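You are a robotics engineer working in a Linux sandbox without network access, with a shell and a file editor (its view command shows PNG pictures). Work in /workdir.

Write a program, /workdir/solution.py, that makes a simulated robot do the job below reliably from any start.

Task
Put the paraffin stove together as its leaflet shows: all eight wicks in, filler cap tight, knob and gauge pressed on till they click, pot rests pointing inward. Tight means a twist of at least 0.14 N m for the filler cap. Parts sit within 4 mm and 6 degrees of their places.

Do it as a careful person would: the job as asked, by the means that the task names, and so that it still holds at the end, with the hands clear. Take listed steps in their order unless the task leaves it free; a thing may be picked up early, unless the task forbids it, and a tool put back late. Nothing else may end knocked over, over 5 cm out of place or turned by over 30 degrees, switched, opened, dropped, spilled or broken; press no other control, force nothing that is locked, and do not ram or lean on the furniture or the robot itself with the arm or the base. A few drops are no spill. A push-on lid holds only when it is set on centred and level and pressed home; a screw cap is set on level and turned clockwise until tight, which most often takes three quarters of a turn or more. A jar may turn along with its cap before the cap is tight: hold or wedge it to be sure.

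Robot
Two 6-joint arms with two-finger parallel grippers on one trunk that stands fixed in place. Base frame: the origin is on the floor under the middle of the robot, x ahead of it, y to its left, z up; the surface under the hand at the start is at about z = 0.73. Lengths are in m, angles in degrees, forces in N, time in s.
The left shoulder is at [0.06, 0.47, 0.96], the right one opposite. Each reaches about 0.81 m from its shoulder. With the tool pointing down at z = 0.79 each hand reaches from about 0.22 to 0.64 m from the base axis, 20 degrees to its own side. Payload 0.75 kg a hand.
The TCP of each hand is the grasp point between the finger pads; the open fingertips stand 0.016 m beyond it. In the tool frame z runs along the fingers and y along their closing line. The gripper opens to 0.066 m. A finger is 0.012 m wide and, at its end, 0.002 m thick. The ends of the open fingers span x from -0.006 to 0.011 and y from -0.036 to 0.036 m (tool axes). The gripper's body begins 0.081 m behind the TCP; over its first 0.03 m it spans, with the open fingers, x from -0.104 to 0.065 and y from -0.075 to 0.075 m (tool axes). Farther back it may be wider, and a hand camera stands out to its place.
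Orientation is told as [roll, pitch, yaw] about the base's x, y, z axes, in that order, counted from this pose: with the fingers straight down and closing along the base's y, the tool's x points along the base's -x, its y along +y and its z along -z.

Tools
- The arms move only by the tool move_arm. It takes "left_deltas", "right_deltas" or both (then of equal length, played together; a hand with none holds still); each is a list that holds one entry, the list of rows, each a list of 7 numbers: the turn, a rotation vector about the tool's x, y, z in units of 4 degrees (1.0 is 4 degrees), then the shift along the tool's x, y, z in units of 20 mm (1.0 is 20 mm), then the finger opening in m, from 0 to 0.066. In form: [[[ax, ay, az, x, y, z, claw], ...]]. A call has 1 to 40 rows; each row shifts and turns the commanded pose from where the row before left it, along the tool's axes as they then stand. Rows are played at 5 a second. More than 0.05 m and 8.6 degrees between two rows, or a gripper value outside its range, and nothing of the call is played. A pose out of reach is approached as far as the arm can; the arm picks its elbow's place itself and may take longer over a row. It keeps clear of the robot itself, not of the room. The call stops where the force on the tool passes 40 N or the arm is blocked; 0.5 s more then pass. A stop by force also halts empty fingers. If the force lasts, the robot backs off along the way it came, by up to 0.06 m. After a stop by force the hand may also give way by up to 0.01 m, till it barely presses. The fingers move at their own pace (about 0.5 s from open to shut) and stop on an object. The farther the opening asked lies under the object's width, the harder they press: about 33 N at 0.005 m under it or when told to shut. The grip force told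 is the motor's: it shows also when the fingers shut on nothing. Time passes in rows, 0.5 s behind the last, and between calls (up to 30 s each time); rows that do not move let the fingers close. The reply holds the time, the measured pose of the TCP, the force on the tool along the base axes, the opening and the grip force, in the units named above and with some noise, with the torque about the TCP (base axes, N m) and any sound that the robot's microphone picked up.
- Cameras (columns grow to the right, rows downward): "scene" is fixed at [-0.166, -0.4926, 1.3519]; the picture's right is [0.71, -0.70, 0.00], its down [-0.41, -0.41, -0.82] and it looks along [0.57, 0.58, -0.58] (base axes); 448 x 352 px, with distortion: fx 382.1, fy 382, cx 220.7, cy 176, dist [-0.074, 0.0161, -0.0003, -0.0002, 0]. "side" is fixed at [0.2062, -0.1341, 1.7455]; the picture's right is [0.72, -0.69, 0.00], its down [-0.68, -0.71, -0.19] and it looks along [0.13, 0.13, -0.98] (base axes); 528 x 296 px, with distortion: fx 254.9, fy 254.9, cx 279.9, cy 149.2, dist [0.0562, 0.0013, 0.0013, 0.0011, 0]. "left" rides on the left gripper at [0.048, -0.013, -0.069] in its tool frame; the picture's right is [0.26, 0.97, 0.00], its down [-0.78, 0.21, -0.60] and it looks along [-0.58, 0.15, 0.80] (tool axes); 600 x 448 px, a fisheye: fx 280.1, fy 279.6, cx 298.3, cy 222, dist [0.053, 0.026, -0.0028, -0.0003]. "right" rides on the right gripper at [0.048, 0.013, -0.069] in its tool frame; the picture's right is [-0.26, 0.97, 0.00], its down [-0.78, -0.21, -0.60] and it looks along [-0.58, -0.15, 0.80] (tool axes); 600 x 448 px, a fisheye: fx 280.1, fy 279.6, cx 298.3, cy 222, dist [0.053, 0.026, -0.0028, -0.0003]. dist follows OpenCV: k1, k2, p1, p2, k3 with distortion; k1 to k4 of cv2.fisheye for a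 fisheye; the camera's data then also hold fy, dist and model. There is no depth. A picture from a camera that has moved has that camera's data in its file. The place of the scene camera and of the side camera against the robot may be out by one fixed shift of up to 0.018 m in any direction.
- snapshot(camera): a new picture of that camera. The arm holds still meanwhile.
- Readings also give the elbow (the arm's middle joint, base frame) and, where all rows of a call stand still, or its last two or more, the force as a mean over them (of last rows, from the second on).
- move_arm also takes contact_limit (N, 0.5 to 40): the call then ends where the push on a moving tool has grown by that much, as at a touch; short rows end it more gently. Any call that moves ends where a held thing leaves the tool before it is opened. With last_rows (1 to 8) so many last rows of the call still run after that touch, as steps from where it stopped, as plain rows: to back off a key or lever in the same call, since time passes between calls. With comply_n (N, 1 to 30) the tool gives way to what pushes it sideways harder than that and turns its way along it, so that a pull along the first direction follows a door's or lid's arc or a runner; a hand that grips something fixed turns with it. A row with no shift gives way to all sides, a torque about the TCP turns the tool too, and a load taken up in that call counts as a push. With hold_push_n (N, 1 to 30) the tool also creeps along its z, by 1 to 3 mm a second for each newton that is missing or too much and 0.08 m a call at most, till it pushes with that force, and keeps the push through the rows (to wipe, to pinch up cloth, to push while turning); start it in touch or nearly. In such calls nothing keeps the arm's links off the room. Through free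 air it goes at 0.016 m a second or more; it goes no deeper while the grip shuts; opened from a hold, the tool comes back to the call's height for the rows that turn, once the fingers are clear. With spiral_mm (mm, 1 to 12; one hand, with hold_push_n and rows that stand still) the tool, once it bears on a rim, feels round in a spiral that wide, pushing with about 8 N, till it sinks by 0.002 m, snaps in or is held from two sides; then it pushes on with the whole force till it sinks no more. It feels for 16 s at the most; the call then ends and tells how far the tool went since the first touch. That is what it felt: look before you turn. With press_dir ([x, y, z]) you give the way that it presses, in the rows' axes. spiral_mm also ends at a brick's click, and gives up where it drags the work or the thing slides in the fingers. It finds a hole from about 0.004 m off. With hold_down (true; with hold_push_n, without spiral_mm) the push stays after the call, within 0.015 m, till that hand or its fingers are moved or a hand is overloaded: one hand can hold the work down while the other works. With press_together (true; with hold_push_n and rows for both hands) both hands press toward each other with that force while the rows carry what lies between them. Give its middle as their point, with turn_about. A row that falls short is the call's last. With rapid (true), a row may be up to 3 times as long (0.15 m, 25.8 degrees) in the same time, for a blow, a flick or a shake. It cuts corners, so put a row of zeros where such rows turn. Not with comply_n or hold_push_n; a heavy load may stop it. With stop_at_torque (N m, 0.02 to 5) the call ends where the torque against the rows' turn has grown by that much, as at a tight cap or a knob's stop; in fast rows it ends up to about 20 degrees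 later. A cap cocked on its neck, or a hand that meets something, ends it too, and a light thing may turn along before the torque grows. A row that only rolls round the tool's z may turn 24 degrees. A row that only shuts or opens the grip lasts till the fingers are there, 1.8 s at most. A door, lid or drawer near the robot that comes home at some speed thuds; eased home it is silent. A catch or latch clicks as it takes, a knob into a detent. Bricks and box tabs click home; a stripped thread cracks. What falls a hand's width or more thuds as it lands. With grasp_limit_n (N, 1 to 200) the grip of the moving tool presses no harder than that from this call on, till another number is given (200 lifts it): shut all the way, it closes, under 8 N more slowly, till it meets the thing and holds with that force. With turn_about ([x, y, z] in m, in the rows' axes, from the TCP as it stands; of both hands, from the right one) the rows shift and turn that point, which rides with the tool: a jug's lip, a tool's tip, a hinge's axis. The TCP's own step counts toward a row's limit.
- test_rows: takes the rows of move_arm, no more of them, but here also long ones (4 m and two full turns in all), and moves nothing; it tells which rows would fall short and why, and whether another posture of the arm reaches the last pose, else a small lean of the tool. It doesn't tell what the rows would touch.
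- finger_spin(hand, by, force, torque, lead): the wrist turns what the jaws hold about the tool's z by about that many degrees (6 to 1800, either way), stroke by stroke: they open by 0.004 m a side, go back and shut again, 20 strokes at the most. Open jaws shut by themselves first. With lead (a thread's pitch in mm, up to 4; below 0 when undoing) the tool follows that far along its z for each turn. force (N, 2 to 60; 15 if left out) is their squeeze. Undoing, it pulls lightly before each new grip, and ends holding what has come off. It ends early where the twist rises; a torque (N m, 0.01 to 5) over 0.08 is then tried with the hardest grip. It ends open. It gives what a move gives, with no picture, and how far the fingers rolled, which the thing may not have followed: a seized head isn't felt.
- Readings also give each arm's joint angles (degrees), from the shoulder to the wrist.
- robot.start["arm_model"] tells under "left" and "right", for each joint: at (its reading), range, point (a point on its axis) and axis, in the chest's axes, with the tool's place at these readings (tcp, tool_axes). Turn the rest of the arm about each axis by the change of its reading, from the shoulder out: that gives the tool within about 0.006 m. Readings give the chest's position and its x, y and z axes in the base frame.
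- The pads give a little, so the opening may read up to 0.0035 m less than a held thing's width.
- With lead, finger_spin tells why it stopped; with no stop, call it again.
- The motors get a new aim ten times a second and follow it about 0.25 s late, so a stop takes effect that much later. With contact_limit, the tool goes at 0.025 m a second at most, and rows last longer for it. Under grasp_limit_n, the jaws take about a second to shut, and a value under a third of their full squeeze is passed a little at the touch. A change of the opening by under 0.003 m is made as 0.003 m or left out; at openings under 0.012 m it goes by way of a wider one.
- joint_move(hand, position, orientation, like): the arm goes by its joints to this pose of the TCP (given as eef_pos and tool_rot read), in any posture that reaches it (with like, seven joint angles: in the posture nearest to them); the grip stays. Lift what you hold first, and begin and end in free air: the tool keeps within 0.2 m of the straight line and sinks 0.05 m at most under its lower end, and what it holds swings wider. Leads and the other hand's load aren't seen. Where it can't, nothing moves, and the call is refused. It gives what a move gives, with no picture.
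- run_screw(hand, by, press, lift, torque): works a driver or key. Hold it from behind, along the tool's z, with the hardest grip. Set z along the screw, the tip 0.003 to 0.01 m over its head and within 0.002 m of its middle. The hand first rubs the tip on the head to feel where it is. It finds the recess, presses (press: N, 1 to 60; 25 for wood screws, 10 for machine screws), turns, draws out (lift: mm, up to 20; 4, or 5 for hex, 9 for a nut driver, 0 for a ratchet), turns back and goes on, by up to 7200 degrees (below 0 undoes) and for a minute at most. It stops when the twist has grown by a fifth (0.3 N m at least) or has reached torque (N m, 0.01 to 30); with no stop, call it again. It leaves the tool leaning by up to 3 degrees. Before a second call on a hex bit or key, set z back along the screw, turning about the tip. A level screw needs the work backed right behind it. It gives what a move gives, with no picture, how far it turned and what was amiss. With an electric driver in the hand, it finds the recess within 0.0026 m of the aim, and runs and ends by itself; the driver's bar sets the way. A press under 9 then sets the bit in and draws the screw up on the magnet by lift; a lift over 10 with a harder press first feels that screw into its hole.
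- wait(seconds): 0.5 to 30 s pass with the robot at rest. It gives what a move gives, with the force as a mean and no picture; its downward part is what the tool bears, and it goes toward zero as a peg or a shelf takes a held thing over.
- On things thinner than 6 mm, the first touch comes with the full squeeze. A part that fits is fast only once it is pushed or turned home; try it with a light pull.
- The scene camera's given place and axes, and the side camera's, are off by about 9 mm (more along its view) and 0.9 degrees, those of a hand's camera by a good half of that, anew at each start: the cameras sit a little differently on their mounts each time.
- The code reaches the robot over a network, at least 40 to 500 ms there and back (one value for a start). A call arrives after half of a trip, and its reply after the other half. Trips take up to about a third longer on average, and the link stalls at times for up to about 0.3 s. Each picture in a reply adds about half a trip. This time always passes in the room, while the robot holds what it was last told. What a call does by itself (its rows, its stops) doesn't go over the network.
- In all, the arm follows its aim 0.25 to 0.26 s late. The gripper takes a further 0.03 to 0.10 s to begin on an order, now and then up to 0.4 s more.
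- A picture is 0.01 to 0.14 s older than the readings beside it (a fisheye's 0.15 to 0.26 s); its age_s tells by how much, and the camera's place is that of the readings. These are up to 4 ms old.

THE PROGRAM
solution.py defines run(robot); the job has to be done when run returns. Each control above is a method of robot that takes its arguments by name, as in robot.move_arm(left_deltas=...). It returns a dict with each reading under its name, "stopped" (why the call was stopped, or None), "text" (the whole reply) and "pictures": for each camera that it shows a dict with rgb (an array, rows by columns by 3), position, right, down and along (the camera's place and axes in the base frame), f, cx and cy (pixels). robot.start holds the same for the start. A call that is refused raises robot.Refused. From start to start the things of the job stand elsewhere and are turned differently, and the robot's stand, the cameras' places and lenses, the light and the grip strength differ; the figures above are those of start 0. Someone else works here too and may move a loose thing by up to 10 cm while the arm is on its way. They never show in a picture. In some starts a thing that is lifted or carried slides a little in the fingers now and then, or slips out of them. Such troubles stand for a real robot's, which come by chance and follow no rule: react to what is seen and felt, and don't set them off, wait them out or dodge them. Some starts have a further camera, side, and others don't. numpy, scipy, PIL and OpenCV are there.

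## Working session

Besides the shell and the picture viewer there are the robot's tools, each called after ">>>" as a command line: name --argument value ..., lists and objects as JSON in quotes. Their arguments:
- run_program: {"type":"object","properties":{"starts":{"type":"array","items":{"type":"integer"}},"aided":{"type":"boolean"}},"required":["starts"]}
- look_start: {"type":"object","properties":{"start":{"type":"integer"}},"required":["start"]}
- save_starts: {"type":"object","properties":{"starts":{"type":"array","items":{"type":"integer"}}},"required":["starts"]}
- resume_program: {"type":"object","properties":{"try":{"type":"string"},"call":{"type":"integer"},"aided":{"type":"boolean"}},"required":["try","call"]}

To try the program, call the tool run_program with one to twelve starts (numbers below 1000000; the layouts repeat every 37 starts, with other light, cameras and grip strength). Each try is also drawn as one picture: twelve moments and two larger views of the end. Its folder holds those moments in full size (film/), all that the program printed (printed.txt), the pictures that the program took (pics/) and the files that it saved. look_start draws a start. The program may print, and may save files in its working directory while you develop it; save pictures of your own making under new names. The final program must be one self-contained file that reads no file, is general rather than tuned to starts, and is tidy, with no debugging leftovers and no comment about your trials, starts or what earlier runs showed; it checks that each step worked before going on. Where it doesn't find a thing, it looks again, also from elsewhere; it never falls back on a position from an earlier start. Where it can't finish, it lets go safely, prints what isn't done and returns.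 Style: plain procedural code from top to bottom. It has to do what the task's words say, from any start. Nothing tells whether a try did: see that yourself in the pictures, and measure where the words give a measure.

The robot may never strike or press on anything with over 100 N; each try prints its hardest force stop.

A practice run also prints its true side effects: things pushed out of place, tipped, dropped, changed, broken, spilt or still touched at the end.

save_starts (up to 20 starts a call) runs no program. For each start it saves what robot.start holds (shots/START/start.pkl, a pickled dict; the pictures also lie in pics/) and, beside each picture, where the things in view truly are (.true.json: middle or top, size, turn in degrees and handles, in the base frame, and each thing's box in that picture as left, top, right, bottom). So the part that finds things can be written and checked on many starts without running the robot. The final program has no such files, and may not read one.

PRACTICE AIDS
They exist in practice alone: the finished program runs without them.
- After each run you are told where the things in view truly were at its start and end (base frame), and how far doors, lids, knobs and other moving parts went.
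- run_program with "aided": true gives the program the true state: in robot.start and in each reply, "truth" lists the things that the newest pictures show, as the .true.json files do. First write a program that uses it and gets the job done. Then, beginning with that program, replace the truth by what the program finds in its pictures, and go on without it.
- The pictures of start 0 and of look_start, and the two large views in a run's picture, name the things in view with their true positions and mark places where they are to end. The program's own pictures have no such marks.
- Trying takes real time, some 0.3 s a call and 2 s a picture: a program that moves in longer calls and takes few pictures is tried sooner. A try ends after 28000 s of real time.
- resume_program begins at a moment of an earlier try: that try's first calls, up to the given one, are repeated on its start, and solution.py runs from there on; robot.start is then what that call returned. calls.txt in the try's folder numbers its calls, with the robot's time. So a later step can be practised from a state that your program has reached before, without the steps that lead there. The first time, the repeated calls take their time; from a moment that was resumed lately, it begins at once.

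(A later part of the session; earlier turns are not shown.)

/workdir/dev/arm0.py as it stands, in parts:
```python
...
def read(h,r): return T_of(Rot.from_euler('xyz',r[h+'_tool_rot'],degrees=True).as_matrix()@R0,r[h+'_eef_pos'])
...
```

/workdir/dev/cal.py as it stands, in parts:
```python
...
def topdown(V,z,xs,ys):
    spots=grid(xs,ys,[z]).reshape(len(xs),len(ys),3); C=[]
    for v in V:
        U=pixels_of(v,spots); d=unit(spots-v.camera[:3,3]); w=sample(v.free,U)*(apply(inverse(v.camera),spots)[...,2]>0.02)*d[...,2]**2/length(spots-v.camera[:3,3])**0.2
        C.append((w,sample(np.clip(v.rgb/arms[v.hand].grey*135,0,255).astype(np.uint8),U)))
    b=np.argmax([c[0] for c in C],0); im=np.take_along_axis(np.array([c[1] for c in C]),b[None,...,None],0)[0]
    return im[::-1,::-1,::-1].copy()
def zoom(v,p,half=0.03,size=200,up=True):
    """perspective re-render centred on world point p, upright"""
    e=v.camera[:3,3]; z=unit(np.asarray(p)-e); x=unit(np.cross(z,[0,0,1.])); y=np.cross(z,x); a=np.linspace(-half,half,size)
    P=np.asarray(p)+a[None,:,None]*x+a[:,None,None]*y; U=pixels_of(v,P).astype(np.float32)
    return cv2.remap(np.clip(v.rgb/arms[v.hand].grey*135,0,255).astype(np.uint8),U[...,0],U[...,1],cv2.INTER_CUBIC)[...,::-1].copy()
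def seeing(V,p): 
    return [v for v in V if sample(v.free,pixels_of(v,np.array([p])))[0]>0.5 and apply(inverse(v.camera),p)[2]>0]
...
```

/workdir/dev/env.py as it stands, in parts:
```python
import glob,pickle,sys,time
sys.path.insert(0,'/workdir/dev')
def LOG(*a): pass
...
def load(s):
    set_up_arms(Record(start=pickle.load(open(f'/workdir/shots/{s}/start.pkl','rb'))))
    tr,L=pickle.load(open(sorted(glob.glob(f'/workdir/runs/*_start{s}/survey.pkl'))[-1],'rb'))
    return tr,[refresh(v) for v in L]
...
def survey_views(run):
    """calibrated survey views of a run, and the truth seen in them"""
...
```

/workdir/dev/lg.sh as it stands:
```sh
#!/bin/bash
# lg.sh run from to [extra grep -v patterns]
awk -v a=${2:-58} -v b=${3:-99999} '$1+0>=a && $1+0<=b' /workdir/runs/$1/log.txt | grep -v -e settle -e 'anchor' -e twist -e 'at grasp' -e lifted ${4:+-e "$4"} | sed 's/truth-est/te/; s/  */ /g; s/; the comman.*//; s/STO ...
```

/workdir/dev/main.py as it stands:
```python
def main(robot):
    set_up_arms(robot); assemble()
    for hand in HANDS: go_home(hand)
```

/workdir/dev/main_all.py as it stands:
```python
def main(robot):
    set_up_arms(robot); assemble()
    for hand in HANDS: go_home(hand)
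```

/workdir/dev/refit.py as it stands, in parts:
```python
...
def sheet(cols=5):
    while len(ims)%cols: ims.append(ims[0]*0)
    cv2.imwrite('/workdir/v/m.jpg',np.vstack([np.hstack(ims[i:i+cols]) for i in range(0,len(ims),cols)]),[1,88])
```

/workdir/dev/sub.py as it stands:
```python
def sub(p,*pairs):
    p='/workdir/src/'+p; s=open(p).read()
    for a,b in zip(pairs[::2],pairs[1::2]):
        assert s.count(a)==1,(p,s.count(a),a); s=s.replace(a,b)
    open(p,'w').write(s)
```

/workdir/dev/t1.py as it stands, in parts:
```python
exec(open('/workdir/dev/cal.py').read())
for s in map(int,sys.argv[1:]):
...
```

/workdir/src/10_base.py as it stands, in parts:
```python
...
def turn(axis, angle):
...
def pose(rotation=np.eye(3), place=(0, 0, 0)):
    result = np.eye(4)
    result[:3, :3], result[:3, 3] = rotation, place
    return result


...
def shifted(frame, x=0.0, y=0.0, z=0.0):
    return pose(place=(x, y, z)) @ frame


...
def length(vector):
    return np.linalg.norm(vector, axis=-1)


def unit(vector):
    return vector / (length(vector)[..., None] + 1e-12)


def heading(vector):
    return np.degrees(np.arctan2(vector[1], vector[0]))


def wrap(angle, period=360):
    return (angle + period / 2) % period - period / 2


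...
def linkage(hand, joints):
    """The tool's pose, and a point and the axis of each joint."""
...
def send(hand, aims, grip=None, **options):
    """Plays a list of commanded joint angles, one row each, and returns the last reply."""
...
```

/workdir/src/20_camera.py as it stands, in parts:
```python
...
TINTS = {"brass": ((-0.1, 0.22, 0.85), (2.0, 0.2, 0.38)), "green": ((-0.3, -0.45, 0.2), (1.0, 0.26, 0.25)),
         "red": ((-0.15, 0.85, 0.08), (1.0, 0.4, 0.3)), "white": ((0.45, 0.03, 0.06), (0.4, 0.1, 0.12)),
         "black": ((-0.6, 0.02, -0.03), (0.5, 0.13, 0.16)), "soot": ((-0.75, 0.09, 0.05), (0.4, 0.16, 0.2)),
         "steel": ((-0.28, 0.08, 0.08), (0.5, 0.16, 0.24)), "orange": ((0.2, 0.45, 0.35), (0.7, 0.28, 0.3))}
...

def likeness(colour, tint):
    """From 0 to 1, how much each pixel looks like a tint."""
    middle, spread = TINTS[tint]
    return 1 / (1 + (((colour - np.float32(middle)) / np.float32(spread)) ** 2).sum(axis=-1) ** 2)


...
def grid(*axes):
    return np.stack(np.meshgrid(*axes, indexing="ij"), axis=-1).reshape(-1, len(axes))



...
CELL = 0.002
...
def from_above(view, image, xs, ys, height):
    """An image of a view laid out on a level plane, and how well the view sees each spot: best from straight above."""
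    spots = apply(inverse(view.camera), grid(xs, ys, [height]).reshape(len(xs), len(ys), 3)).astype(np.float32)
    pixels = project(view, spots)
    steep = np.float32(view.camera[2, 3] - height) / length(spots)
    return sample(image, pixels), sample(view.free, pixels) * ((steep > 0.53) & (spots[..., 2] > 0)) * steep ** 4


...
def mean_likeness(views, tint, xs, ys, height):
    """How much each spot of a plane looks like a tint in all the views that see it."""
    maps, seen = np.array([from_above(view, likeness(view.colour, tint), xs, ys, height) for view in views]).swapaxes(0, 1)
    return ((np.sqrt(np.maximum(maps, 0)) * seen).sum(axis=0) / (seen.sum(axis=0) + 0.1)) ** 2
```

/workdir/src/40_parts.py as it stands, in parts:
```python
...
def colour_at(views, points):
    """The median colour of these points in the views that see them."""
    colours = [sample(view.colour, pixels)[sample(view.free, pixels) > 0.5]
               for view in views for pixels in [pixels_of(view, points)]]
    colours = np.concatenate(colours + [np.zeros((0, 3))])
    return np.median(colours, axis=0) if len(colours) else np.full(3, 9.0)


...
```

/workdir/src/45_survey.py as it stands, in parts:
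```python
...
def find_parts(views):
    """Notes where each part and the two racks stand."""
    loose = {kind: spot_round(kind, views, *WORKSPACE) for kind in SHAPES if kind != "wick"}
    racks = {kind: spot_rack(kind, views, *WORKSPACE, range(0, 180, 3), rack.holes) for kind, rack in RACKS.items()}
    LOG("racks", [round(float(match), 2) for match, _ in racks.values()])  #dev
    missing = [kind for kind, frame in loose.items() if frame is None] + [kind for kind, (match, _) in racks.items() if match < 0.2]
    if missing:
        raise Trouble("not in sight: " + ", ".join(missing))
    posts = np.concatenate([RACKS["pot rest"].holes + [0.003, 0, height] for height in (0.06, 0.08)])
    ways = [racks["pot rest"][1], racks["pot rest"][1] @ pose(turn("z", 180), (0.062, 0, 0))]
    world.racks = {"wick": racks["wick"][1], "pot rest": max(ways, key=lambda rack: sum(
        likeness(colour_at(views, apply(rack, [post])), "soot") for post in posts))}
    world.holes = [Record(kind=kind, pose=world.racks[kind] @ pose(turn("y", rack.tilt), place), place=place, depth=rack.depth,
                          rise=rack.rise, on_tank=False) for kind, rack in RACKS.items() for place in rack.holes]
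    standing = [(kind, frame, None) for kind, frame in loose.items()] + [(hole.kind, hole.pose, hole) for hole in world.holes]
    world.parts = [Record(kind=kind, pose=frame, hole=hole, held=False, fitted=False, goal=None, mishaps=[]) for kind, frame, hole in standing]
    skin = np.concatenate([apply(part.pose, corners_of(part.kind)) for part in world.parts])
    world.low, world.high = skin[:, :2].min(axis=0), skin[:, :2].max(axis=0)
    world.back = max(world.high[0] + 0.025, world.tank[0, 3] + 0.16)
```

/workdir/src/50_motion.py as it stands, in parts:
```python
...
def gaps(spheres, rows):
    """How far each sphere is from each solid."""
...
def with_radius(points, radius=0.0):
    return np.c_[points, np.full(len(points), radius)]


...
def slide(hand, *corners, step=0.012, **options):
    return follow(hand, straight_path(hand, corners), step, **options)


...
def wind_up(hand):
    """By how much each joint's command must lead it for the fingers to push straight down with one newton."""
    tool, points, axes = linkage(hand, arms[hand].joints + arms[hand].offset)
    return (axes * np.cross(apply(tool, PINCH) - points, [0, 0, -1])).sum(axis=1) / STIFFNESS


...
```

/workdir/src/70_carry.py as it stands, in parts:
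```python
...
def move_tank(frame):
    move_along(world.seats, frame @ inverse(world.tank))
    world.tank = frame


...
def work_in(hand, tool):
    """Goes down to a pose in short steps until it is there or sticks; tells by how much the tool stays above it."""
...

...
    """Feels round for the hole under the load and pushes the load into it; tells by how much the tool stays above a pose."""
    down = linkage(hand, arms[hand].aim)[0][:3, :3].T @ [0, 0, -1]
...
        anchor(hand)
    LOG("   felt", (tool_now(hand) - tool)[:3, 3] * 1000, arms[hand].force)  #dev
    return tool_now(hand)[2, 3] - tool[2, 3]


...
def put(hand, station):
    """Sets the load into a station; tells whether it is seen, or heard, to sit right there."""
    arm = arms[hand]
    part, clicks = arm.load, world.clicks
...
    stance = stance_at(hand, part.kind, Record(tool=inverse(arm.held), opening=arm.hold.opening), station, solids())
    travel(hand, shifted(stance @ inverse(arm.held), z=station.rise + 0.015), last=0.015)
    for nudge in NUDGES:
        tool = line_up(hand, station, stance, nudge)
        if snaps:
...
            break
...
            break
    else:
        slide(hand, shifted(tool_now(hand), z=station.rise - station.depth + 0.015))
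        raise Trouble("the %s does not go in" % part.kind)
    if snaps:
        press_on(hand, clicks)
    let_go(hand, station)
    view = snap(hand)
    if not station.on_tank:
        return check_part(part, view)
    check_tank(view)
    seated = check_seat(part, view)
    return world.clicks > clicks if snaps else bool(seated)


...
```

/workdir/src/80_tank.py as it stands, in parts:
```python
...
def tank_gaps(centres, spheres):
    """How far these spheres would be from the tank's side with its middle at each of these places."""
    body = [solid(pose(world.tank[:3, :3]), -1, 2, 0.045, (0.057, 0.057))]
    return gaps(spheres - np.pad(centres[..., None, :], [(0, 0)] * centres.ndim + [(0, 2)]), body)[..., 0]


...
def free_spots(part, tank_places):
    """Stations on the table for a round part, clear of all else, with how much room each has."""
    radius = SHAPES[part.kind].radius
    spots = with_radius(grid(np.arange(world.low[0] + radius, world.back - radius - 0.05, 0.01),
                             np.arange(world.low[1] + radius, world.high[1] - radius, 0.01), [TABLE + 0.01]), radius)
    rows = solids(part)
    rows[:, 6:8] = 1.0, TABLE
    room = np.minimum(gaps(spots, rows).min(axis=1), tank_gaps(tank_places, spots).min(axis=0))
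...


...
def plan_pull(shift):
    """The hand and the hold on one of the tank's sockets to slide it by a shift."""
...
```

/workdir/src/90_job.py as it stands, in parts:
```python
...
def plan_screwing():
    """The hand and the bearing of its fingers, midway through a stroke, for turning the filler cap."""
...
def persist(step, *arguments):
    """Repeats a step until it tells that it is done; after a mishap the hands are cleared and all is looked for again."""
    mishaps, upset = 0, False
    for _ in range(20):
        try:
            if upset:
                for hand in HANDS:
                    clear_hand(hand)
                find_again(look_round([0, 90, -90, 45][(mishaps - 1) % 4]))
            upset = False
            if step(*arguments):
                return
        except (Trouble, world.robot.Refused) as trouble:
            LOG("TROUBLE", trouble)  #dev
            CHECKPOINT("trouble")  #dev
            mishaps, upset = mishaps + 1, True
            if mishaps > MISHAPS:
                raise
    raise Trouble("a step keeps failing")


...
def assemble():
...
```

```bash
cd /workdir; for r in 033_start7 034_start0; do dev/lg.sh $r | grep -e RES -e load -e snap -e Error | sed 's/load [a-z]*//' | cut -c1-110; done
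```

```text
 223  0.50/11 [ 0.293 -0.951 0.002 0.256 0.166 -0.13 ] 
 229 RES 0 [0.242 0.575] [ 0.7 -0.5 15.9] [ 1. 0.6 10.8] [ 0.29 -0.502 0.578] 588s
 231  0.52/11 [ 2.2 0.7 0. 0. 0.5 -0.1] 
 236 RES 0.7 [0.242 0.575] [-0.2 -0.2 17.4] [ 0.7 -0. 11.7] [-9.9 0.7 0. ] 26s
 238  0.73/16 [-1.9 -1. -0. 0.6 -0.4 0.2] 
 244 RES 1.0 [0.242 0.575] [ 0.7 -0.4 16.2] [ 0.5 -1. 10.9] [-11.8 -0.9 -0.1] 27s
 246  0.75/15 [ 0.624 0.825 -0.005 -0.44 -0.009 0.452] 
 251 RES 0 [ 0.231 -0.912] [-0.1 0. 15.4] [-0.8 0.3 10. ] [0.102 0.673 0.682] 16s
 253  0.67/14 [ 0.11 0.152 0.001 -0.174 0.053 0.169] 
 258 RES 0.7 [ 0.231 -0.912] [-0.3 0.3 15.8] [ 0.7 0.2 10.8] [-7.4 2.5 0.3] 29s
 260  0.76/16 [ 0.066 0.353 -0.003 0.098 -0.046 0.046] 
 264 RES 1.0 [ 0.231 -0.912] [ 0. 0.4 15.7] [-0.9 0.6 9.7] [-12.4 -2.5 0.4] 24s
 266  0.76/16 [ 0.05 0.892 -0.002 -0.626 0.018 0.307] 
 273 RES 0 [0.634 0.312] [-0.4 0.3 17.4] [-0.1 0.2 11.1] [-0.5 -0.3 1.1] 20s
 275  0.71/15 [-0.02 0.16 0. -0.139 0.072 0.097] 
 280 RES 0.7 [0.634 0.312] [ 0.3 0.2 15.5] [-0.9 0.2 10.3] [-8.3 -1.8 0.3] 30s
 282  0.76/16 [ 0.166 -0.217 -0.001 0.282 -0.036 0.081] 
 288 RES 1.0 [0.634 0.312] [ 0.2 -0.6 17. ] [-0.3 1.1 10.7] [-12.4 2.7 0.3] 30s
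 290  0.64/14 [-0.4 1.1 -0. -0.8 -0. 0.1] 
 295 RES 0 [-0.376 0.407] [ 0.5 -0.6 15.9] [-0.1 -0.4 11. ] [-6. 1.7 0.5] 29s
 297  0.71/15 [ 0.55 -0.838 -0.002 0.234 0.012 0.297] 
 302 RES 0.7 [-0.376 0.407] [-0.6 0.3 16. ] [-0.3 0.4 12.1] [-8.1 -1.7 0.4] 30s
 304  0.71/15 [-0.08 -0.033 -0.001 -0.09 0.016 0.049] 
 312 RES 1.0 [-0.376 0.407] [-0.3 0.3 16.2] [ 0.1 0.5 10.9] [-14.5 -2.6 0.6] 33s
 314  0.68/15 [-0.136 0.721 -0.006 -0.841 0.026 0.046] 
 320 RES 0 [0.255 0.206] [-0.5 -0.3 15.9] [ 0.1 0.4 10.3] [-0.3 -0.1 1.1] 19s
 322  0.71/15 [ 0.342 0.516 -0.001 -0.148 0.106 0.059] 
 327 RES 0.7 [0.255 0.206] [ 0.1 0.6 15.4] [-0.3 0.6 9.8] [-8.5 -1.3 0.5] 29s
 329  0.71/15 [-0.826 -0.635 -0.013 0.306 -0.106 0.11 ] 
 333 RES 1.0 [0.255 0.206] [-0.1 -0.2 15.7] [-0.5 0.7 10.3] [-12.7 -0.3 0.2] 26s
 227  0.71/22 [ 0.953 0.777 -0.052 -0.495 0.391 0.395] 
 232 RES 0 [0.242 0.575] [-0.4 -0.2 15.8] [-1.2 -0.4 9.6] [-8.6 -2.7 1. ] 531s
 234  0.67/20 [-0.7 1. 0.1 -0. -0.5 -0.1] 
 242 RES 0.7 [0.242 0.575] [-0.5 -0.3 15.9] [-4.2 -0.6 11.2] [ 0.608 -0.337 0.939] 22s
 244  0.65/20 [-1.2 5. 0. -0.9 -0.2 0.4] 
 251 RES 1.0 [0.242 0.575] [ 0.1 0.7 16.6] [-3.9 0.6 11.2] [-2.4 0.2 0.6] 22s
 253  0.67/20 [-0.4 2.7 0. -0.6 -0.1 0.3] 
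 259 RES 0 [ 0.231 -0.912] [-0.1 -0.1 16. ] [-3. -0.1 10.1] [-4.3 -1.3 0.7] 29s
 261  0.62/20 [-0. 1.2 -0. -0.3 0. 0.1] 
 266 RES 0.7 [ 0.231 -0.912] [-0.1 -0.4 16.4] [-1.4 0.5 10.4] [-12.5 -2.8 0.6] 27s
 268  0.65/20 [ 0.6 2.2 0. -0.6 0.1 0.3] 
 274 RES 1.0 [ 0.231 -0.912] [-0.2 0.3 16.1] [-0.9 0.2 9.9] [-13.1 1.3 0.8] 26s
 276  0.80/24 [ 0.8 4.8 -0. -1. 0.1 0.6] 
 281 RES 0 [0.634 0.312] [ 0.1 0.3 15.9] [-0.4 0.1 10.1] [ 0.35 -0.44 0.876] 15s
 283  0.83/25 [-0.1 2.9 0. -0.7 -0.1 0.3] 
 287 RES 0.7 [0.634 0.312] [-0.3 -0.4 16.2] [ 0.1 -1. 10.4] [-12.1 0.3 1. ] 22s
 289  0.90/28 [ 0.1 3.7 -0. -0.8 0.1 0.3] 
 297 RES 1.0 [0.634 0.312] [-0.3 0.5 17.7] [-0.9 0.2 10.4] [-15.3 -0.9 1.2] 28s
 299  0.91/30 [ 0.5 5.3 -0. -1.5 0.2 0.5] 
 305 RES 0 [-0.376 0.407] [ 0.7 0.3 16.6] [-0.3 0.5 10.7] [-3.3 1.6 0.7] 30s
 307  0.91/31 [-0.3 3.3 -0. -1.2 -0. 0.7] 
 313 RES 0.7 [-0.376 0.407] [-0.6 0.1 16.5] [-0.4 0.4 9.6] [ 0.3 -0.1 1.2] 16s
 315  0.88/30 [ 0.1 2. -0. -0.8 0.1 0.4] 
```

```bash
cd /workdir; cat > /tmp/e1.py <<'EOF'
import sys; sys.path.insert(0,'/workdir/dev')
from sub import sub
sub('70_carry.py','''def feel_in(hand, tool, force, mix=0.7):''','''def feel_in(hand, tool):''',
'''    aim = arms[hand].aim
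    before, after = linkage(hand, aim)[0], linkage(hand, aim + wind_up(hand))[0]
    way = before[:3, :3].T @ unit(mix * unit((after - before)[:3, 3]) + [0, 0, mix - 1])
    if not send(hand, [aim] * 3, hold_push_n=force, spiral_mm=4, press_dir=way.tolist())["stopped"]:
''','''    down = linkage(hand, arms[hand].aim)[0][:3, :3].T @ [0, 0, -1]
    if not send(hand, [arms[hand].aim] * 3, hold_push_n=8, spiral_mm=4, press_dir=down.tolist())["stopped"]:
''',
'SNAP_PUSH = 12\n','',
'''    snaps, inside = station.on_tank and part.kind in ("gauge", "knob"), max(station.depth - 0.003, 0.004)
''','''    snaps = station.on_tank and part.kind in ("gauge", "knob")
    inside = 0.003 if snaps else max(station.depth - 0.003, 0.004)
''',
'''        if not snaps and (work_in(hand, tool) < inside or not station.depth):
            break
        if feel_in(hand, tool, SNAP_PUSH if snaps else 8) < inside or world.clicks > clicks:
''','''        if snaps:
            slide(hand, shifted(tool, z=station.depth - 0.002), step=0.003, free=False)
        elif work_in(hand, tool) < inside or not station.depth:
            break
        if feel_in(hand, tool) < inside or world.clicks > clicks:
''')
EOF
python3 /tmp/e1.py; cp dev/main_all.py dev/main.py
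cat > dev/t2.py <<'EOF'
exec(open('/workdir/dev/env.py').read())
import os
rng=np.random.default_rng(int(os.environ.get('SEED',0)))
def hop(part,way):
    print(' %s:%s%.0f/%d%s'%(part.kind[:2],way.hand[0],way.cost,np.degrees(np.arccos(-way.hold.tool[2,2])),'' if way.station is way.goal else '>'),end='')
    s=way.station; part.pose=s.pose; part.hole=s if s.depth else None
    if not s.depth: part.pose=shifted(part.pose,*rng.normal(0,0.002,2))
    return True
def pull_tank(shift):
    hand,hold=plan_pull(shift); print(' P%s%d'%(hand[0],np.degrees(np.arccos(-hold.tool[2,2])).round()),end='')
    d=world.tank[:2,:3]@(hold.point*[1,1,0]); yaw=0.5*wrap(heading(shift)-heading(d),180)*min(length(shift)/0.085,1)+rng.normal(0,2)
    move_tank(shifted(world.tank,*shift+rng.normal(0,0.004,2))@pose(turn('z',yaw),hold.point*[1,1,0])@pose(place=-hold.point*[1,1,0]))
def screw_cap(part): plan_screwing(); return True
def survey(): pass
MISHAPS=0
for s in map(int,sys.argv[1:]):
    a,w=pickle.load(open(f'/workdir/dev/worlds/{s}.pkl','rb')); arms.update(a); vars(world).update(w)
    t0=time.time(); print(s,world.tank[:2,3],end='')
    try: assemble()
    except Trouble as e: print(' !!!',e,end='')
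    print(' ->',world.tank[:2,3],'(%.0fs)'%(time.time()-t0),flush=True)
EOF
mkdir -p dev/worlds; cat > /tmp/a.py <<'EOF'
exec(open('/workdir/dev/env.py').read())
for k in map(int,sys.argv[1:]):
    V=survey_views('survey%d'%k); find_parts(V); w={a:b for a,b in vars(world).items() if a not in('old','robot')}
    pickle.dump((dict(arms),w),open('/workdir/dev/worlds/%d.pkl'%k,'wb'))
EOF
export OMP_NUM_THREADS=1; python3 /tmp/a.py 0 1 2 3 4 5 & python3 /tmp/a.py 6 7 8 9 10 11; wait; sed -i 's/except (Trouble, world.robot.Refused)/except (Trouble, world.robot.Refused)/' src/90_job.py; sed -i 's/^MISHAPS=0/MISHAPS=0; world.robot=Record(Refused=Trouble)/' dev/t2.py
python3 dev/t2.py 0 1 2 3 4 5 > /tmp/o1 & python3 dev/t2.py 6 7 8 9 10 11 > /tmp/o2; wait; cat /tmp/o1 /tmp/o2 | sed -E 's/( wi:[lr][0-9]+\/[0-9]+){8}/ 8wi/'
```

```text
0 [ 0.55 -0.05] ou:l4/0 ca:r4/0 kn:l4/0 Pr8 Pr0 Pl0 ca:r4/0 ga:r4/0 kn:l4/0 8wi in:l4/10 ou:l5/10 he:l4/0 fl:l5/10 po:r6/29 po:r5/19 po:r6/10 po:r13/68 -> [ 0.35 -0.02] (6s)
1 [0.6  0.03] fl:l4/0 ca:r4/0 kn:r4/0 Pr32 Pr16 Pl0 ca:r4/0 ga:r5/10 kn:r6/19 8wi in:l4/10 ou:l4/0 he:l6/19 fl:l5/10 po:r9/52 po:r9/19> po:l4/0 po:r7/40 po:r9/52 -> [0.38 0.02] (6s)
2 [0.56 0.06] ca:l4/0 ga:l4/0 Pl8 Pl0 fl:l4/0 Pl0 ca:l4/0 ga:l4/0 kn:r10/50 8wi in:l4/0 ou:l4/0 he:l4/0 fl:l4/0 po:r10/10> po:l5/29 po:r9/19> po:l4/0 po:r6/29 po:r10/52 -> [0.39 0.05] (5s)
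3 [0.53 0.02] !!! there is no room to set the flame spreader aside -> [0.53 0.02] (0s)
4 [ 0.49 -0.02] fl:l4/0 in:r4/0 ca:r4/0 Pr0 Pl0 ca:r4/0 ga:r5/10 kn:l4/0 8wi in:r4/10 ou:l4/0 he:l4/0 fl:l5/0 po:r10/10> po:l4/0 po:r9/52 po:r6/10 po:r5/19 -> [0.36 0.01] (6s)
5 [0.56 0.06] ou:l4/0 in:l4/10 ca:l5/10 kn:l4/0 ga:l4/0 Pl8 Pl0 Pl0 ca:l5/10 ga:l4/0 kn:l4/10 8wi in:l4/10 ou:l4/0 he:l4/0 fl:l4/0 po:r10/10> po:l5/10 po:r10/10> po:l5/10 po:r8/52 po:r5/19 -> [0.34 0.08] (6s)
6 [0.51 0.13] !!! there is no room to set the flame spreader aside -> [0.51 0.13] (0s)
7 [ 0.53 -0.  ] in:r10/50 kn:r4/0 ga:l4/0 Pl16 Pl0 Pl0 ca:l5/10 ga:l6/19 kn:r6/19 8wi in:r4/10 ou:l4/0 he:l4/0 fl:l5/0 po:r9/52 po:r9/10> po:l4/0 po:r6/29 po:r9/52 -> [0.35 0.01] (6s)
8 [0.53 0.03] ca:l4/0 ga:r5/10 Pl8 kn:l5/10 Pl0 Pl0 ca:l4/0 ga:r5/10 kn:l4/10 8wi in:l4/0 ou:l4/0 he:l4/0 fl:l4/0 po:r9/50 po:r7/40 po:r6/29 po:r12/68 -> [0.36 0.05] (6s)
9 [ 0.59 -0.1 ] !!! there is no room to set the heat shield aside -> [ 0.59 -0.1 ] (0s)
10 [0.58 0.05] ca:l7/29 kn:l4/0 ga:l5/10 Pl8 Pl0 Pl0 ca:r4/0 ga:l6/19 kn:l4/0 8wi in:l4/0 ou:l4/0 he:l4/0 fl:l4/0 po:r10/10> po:l6/19 po:r9/10> po:l4/0 po:r8/40 !!! no hand can take the pot rest to its place -> [0.39 0.04] (6s)
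11 [0.57 0.05] ou:l4/0 !!! there is no room to set the flame spreader aside -> [0.57 0.05] (0s)
```

```bash
cd /workdir; cat > /tmp/a.py <<'EOF'
exec(open('/workdir/dev/cal.py').read())
o=[]
for k in (3,6,9,11,1,10):
    V=survey_views('survey%d'%k); w=pickle.load(open('/workdir/dev/worlds/%d.pkl'%k,'rb'))[1]
    xs=np.arange(0.15,0.78,0.0025); ys=np.arange(-0.55,0.55,0.0025); im=topdown(V,TABLE,xs,ys)
    P=lambda p:(int((ys[-1]-p[1])/0.0025),int((xs[-1]-p[0])/0.0025))
    cv2.rectangle(im,P(w['low']),P([w['back']-0.05,w['high'][1]]),(0,0,255),1); cv2.putText(im,str(k),(2,14),0,0.5,(0,255,255),1); o.append(im)
cv2.imwrite('/workdir/v/m.jpg',np.vstack([np.hstack(o[:3]),np.hstack(o[3:])]))
EOF
python3 /tmp/a.py
```

```text
(no output)
```

View /workdir/v/m.jpg

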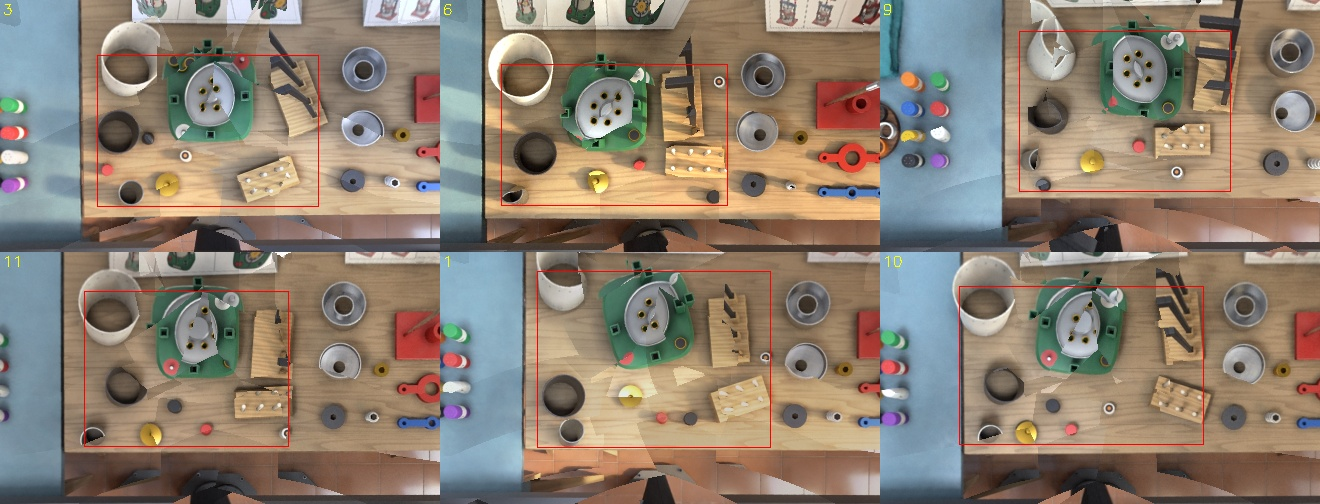

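```bash
cd /workdir; cat > /tmp/a.py <<'EOF'
exec(open('/workdir/dev/cal.py').read())
o=[]
for k in (3,9,1):
    V=survey_views('survey%d'%k); w=pickle.load(open('/workdir/dev/worlds/%d.pkl'%k,'rb'))[1]
    # front edge of both tops, and the border: where does each view put it on the plane z=TABLE?
    yb=None; rows=[]
    ys=np.arange(w['high'][1]-0.01,w['high'][1]+0.1,0.0005); xs=np.arange(0.3,0.4,0.005)
    for v in V:
        c,s=from_above(v,v.colour,xs,ys,TABLE)
        if (s>0).mean()>0.9:
            p=np.median(c[...,1],axis=0); y=ys[np.gradient(ndimage.gaussian_filter1d(p,2)).argmin()]; yb=y; rows.append(((y-v.camera[1,3])/(v.camera[2,3]-TABLE),y))
    rows=np.array(rows); print(k,'border',np.polyfit(*rows.T,1)*1000,len(rows),'high',w['high'][1],'low x',w['low'][0])
    for name,y0 in (('wood',yb-0.04),('blue',yb+0.04)):
        xs=np.arange(0.17,0.255,0.0005); ys=np.arange(y0-0.02,y0+0.02,0.004); rows=[]
        for v in V:
            c,s=from_above(v,v.colour,xs,ys,TABLE)
            if (s>0).mean()>0.9:
                p=ndimage.gaussian_filter1d(np.median(c,axis=1),2,axis=0); x=xs[length(np.gradient(p,axis=0)).argmax()]; rows.append((round((x-v.camera[0,3])/(v.camera[2,3]-TABLE),2),round(x*1000,1)))
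        print('  ',name,[(float(a),float(b)) for a,b in sorted(rows)])
    p=np.array([0.25,yb,TABLE]); W=seeing(V,p); W=sorted(W,key=lambda v:-abs(v.camera[1,3]-yb)); o.append(zoom(W[0],p,0.05,330))
a=cv2.imread('/workdir/runs/030_start0/film/10_956s.png'); o.append(cv2.resize(a[130:240,170:280],(330,330),interpolation=cv2.INTER_CUBIC))
cv2.imwrite('/workdir/v/m.jpg',np.hstack(o))
EOF
python3 /tmp/a.py
```

```text
3 border [ -5.72 347.23] 5 high 0.30289672647514154 low x 0.26048997534971774
   wood [(-0.92, 196.5), (-0.03, 234.5)]
   blue [(-0.19, 173.5), (-0.19, 174.0)]
9 border [ 26.28 231.01] 5 high 0.19851002465028292 low x 0.29895540903148826
   wood [(-0.17, 175.5)]
   blue [(-0.17, 175.5)]
1 border [ -5.48 342.17] 3 high 0.30300000000000066 low x 0.28848997534971776
   wood [(-0.06, 209.5)]
   blue [(-0.14, 179.0)]
```

View /workdir/v/m.jpg

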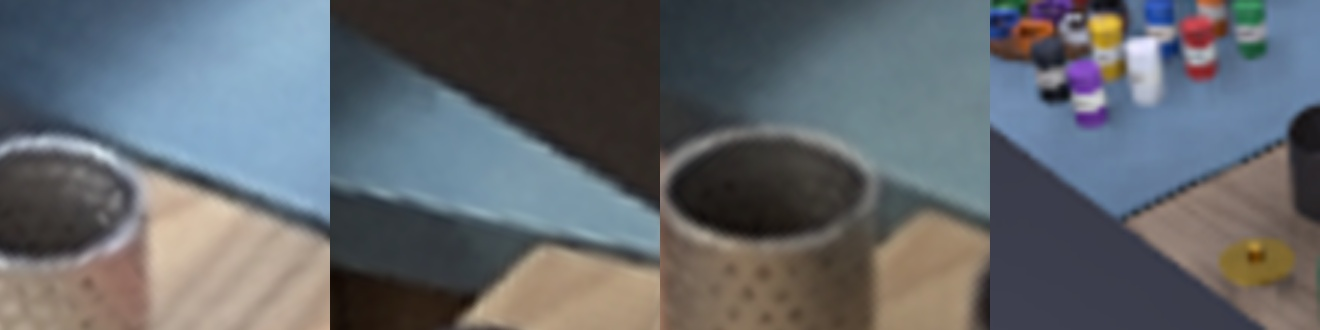

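```bash
cd /workdir; cat > /tmp/e1.py <<'EOF'
import sys; sys.path.insert(0,'/workdir/dev')
from sub import sub
sub('20_camera.py','''def likeness(colour, tint):
    """From 0 to 1, how much each pixel looks like a tint."""
    middle, spread = TINTS[tint]
''','''def likeness(colour, tint):
    """From 0 to 1, how much each pixel looks like a tint, given by its name or by its middle and spread."""
    middle, spread = TINTS[tint] if isinstance(tint, str) else tint
''')
sub('45_survey.py','''    world.back = max(world.high[0] + 0.025, world.tank[0, 3] + 0.16)
''','''    world.back = max(world.high[0] + 0.025, world.tank[0, 3] + 0.16)
    map_room(views)


def map_room(views):
    """Notes the places among the parts and on the bare top to their left, each with its distance from strange things."""
    xs, ys = np.arange(world.low[0], world.back - 0.05, CELL), np.arange(world.low[1], world.high[1] + 0.2, CELL)
    bare = np.zeros((len(xs), len(ys)))
    for low, high in ((-0.15, 0), (0.06, 0.12)):
        patch = grid(xs[:100:5], world.high[1] + np.linspace(low, high, 10), [TABLE])
        colour = colour_at([view for view in views if view.hand == "left"], patch)
        bare += mean_likeness(views, (colour, (1.2, 0.2, 0.25)), xs, ys, TABLE)
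    bare = (ndimage.median_filter(bare, 7) > 0.45) | (ys < world.high[1])
    room = CELL * ndimage.distance_transform_edt(np.pad(bare, [(0, 0), (0, 1)]))[:, :-1]
    world.spots = np.c_[grid(xs[::5], ys[::5]), room[::5, ::5].ravel()]
''')
sub('80_tank.py','''    spots = with_radius(grid(np.arange(world.low[0] + radius, world.back - radius - 0.05, 0.01),
                             np.arange(world.low[1] + radius, world.high[1] - radius, 0.01), [TABLE + 0.01]), radius)
''','''    spots = world.spots[(world.spots[:, :2] > world.low + radius).all(axis=1) & (world.spots[:, 0] < world.back - radius - 0.05)]
    room, spots = spots[:, 2] - radius, spots[:, [0, 1, 2, 2]] * [1, 1, 0, 0] + [0, 0, TABLE + 0.01, radius]
''','''    room = np.minimum(gaps(spots, rows).min(axis=1), tank_gaps(tank_places, spots).min(axis=0))
    return spots[room > 0.024, :2], room[room > 0.024]''','''    room = np.min([room, gaps(spots, rows).min(axis=1), tank_gaps(tank_places, spots).min(axis=0) - 0.01], axis=0)
    return spots[room > 0.01, :2], room[room > 0.01]''')
EOF
python3 /tmp/e1.py; cat > /tmp/a.py <<'EOF'
exec(open('/workdir/dev/cal.py').read())
o=[]
for k in map(int,sys.argv[2:]):
    V=survey_views('survey%d'%k); w=pickle.load(open('/workdir/dev/worlds/%d.pkl'%k,'rb'))[1]; vars(world).update(w); map_room(V); w['spots']=world.spots
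    pickle.dump((dict(arms),w),open('/workdir/dev/worlds/%d.pkl'%k,'wb'))
    xs=np.arange(0.2,0.7,0.0025); ys=np.arange(0.1,0.6,0.0025); im=topdown(V,TABLE,xs,ys)
    for x,y,r in world.spots:
        if y>0.1: cv2.circle(im,(int((ys[-1]-y)/0.0025),int((xs[-1]-x)/0.0025)),0,(0,0,255) if r==0 else (0,255,255) if r<0.04 else (0,160,0),-1)
    o.append(im)
cv2.imwrite(sys.argv[1],np.hstack(o))
EOF
export OMP_NUM_THREADS=1; python3 /tmp/a.py /tmp/a.png 0 1 2 3 4 5 & python3 /tmp/a.py /tmp/b.png 6 7 8 9 10 11; wait; python3 -c "
import cv2,numpy as np; cv2.imwrite('/workdir/v/m.png',np.vstack([cv2.imread('/tmp/a.png'),cv2.imread('/tmp/b.png')]))"
python3 dev/t2.py 0 1 2 3 4 5 > /tmp/o1 & python3 dev/t2.py 6 7 8 9 10 11 > /tmp/o2; wait; cat /tmp/o1 /tmp/o2 | sed -E 's/( wi:[lr][0-9]+\/[0-9]+){8}/ 8wi/'
```

```text
0 [ 0.55 -0.05] ou:l4/0 ca:l5/0 kn:l4/0 Pr8 Pr0 Pl0 ca:l5/0 ga:r4/0 kn:l4/0 8wi in:l4/10 ou:l5/10 he:l4/0 fl:l5/10 po:r6/29 po:r5/19 po:r6/10 po:r13/68 -> [ 0.35 -0.02] (6s)
1 [0.6  0.03] fl:l4/0 ca:r4/0 kn:l4/0 Pr32 Pr16 Pl0 ca:r4/0 ga:r5/10 kn:l4/0 8wi in:l4/10 ou:l4/0 he:l6/19 fl:l5/10 po:r9/52 po:r9/19> po:l4/0 po:r7/40 po:r9/52 -> [0.38 0.02] (6s)
2 [0.56 0.06] ca:l5/10 ga:l4/0 Pl8 Pl0 fl:l4/0 Pl0 ca:l5/10 ga:l4/0 kn:r10/50 8wi in:l4/0 ou:l4/0 he:l4/0 fl:l4/0 po:r10/10> po:l5/29 po:r9/19> po:l4/0 po:r6/29 po:r10/52 -> [0.39 0.05] (5s)
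3 [0.53 0.02] fl:l5/0 ca:l4/0 ga:l4/0 Pl8 Pl0 Pl0 ca:l4/0 ga:l4/0 kn:l7/10 8wi in:l4/0 ou:l4/0 he:l4/0 fl:l5/0 po:r10/10> po:l6/10 po:r10/10> po:l6/10 po:r10/10> po:l5/19 po:r13/68 -> [0.37 0.07] (6s)
4 [ 0.49 -0.02] fl:l5/0 in:l4/0 ca:l5/10 Pr0 Pl0 ca:l4/0 ga:r5/10 kn:l4/0 8wi in:l4/0 ou:l4/0 he:l4/0 fl:l5/0 po:r9/10> po:l4/0 po:r9/52 po:r5/10 po:r5/19 -> [0.35 0.01] (6s)
5 [0.56 0.06] ou:l4/0 in:l4/0 ca:l4/0 kn:l4/10 ga:l4/0 Pl8 Pl0 Pl0 ca:l4/0 ga:l4/0 kn:l4/10 8wi in:l4/0 ou:l4/0 he:l4/0 fl:l4/0 po:r10/10> po:l6/10 po:r10/10> po:l5/10 po:r8/52 po:r5/19 -> [0.35 0.08] (7s)
6 [0.51 0.13] fl:l4/0 kn:l4/0 Pl0 Pl0 ca:r4/0 ga:r9/10> ga:l4/10 kn:l4/0 8wi in:l4/0 ou:l4/0 he:l4/0 fl:l4/0 po:l8/40 po:l8/50 po:r6/40 po:r8/52 -> [0.35 0.12] (6s)
7 [ 0.53 -0.  ] in:l4/0 kn:l5/0 ga:l5/10 Pl16 Pl0 Pl0 ca:l5/10 ga:l7/19 kn:l5/0 8wi in:l4/0 ou:l4/0 he:l4/0 fl:l4/0 po:r9/52 po:r9/10> po:l4/0 po:r6/29 po:r9/52 -> [0.36 0.02] (6s)
8 [0.53 0.03] ca:l4/0 ga:l5/10 Pl8 kn:l4/0 Pl0 Pl0 ca:l4/0 ga:l6/10 kn:l4/0 8wi in:l4/0 ou:l4/0 he:l4/0 fl:l4/0 po:r9/10> po:l5/19 po:r8/40 po:r7/29 po:r12/68 -> [0.36 0.06] (6s)
9 [ 0.59 -0.1 ] he:l6/19 ou:l4/0 fl:r5/0 kn:l7/29 !!! no hand can get hold of the tank -> [ 0.59 -0.1 ] (1s)
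10 [0.58 0.05] ca:l4/0 kn:r5/10 ga:l4/10 Pl8 Pl0 Pl0 ca:l5/10 ga:l5/19 kn:r5/19 8wi in:l4/0 ou:l4/0 he:l4/0 fl:l5/0 po:r9/52 po:r9/19> po:l4/0 po:r8/40 !!! no hand can take the pot rest to its place -> [0.38 0.03] (5s)
11 [0.57 0.05] ou:l4/0 fl:l4/0 ca:l4/0 kn:l4/0 Pl16 Pl8 Pl0 Pl0 ca:l4/0 ga:r5/19 kn:l4/0 8wi in:l4/0 ou:l4/0 he:l4/0 fl:l4/0 po:r10/29> po:l4/0 po:r8/52 po:r6/29 po:r7/40 -> [0.38 0.08] (6s)
```

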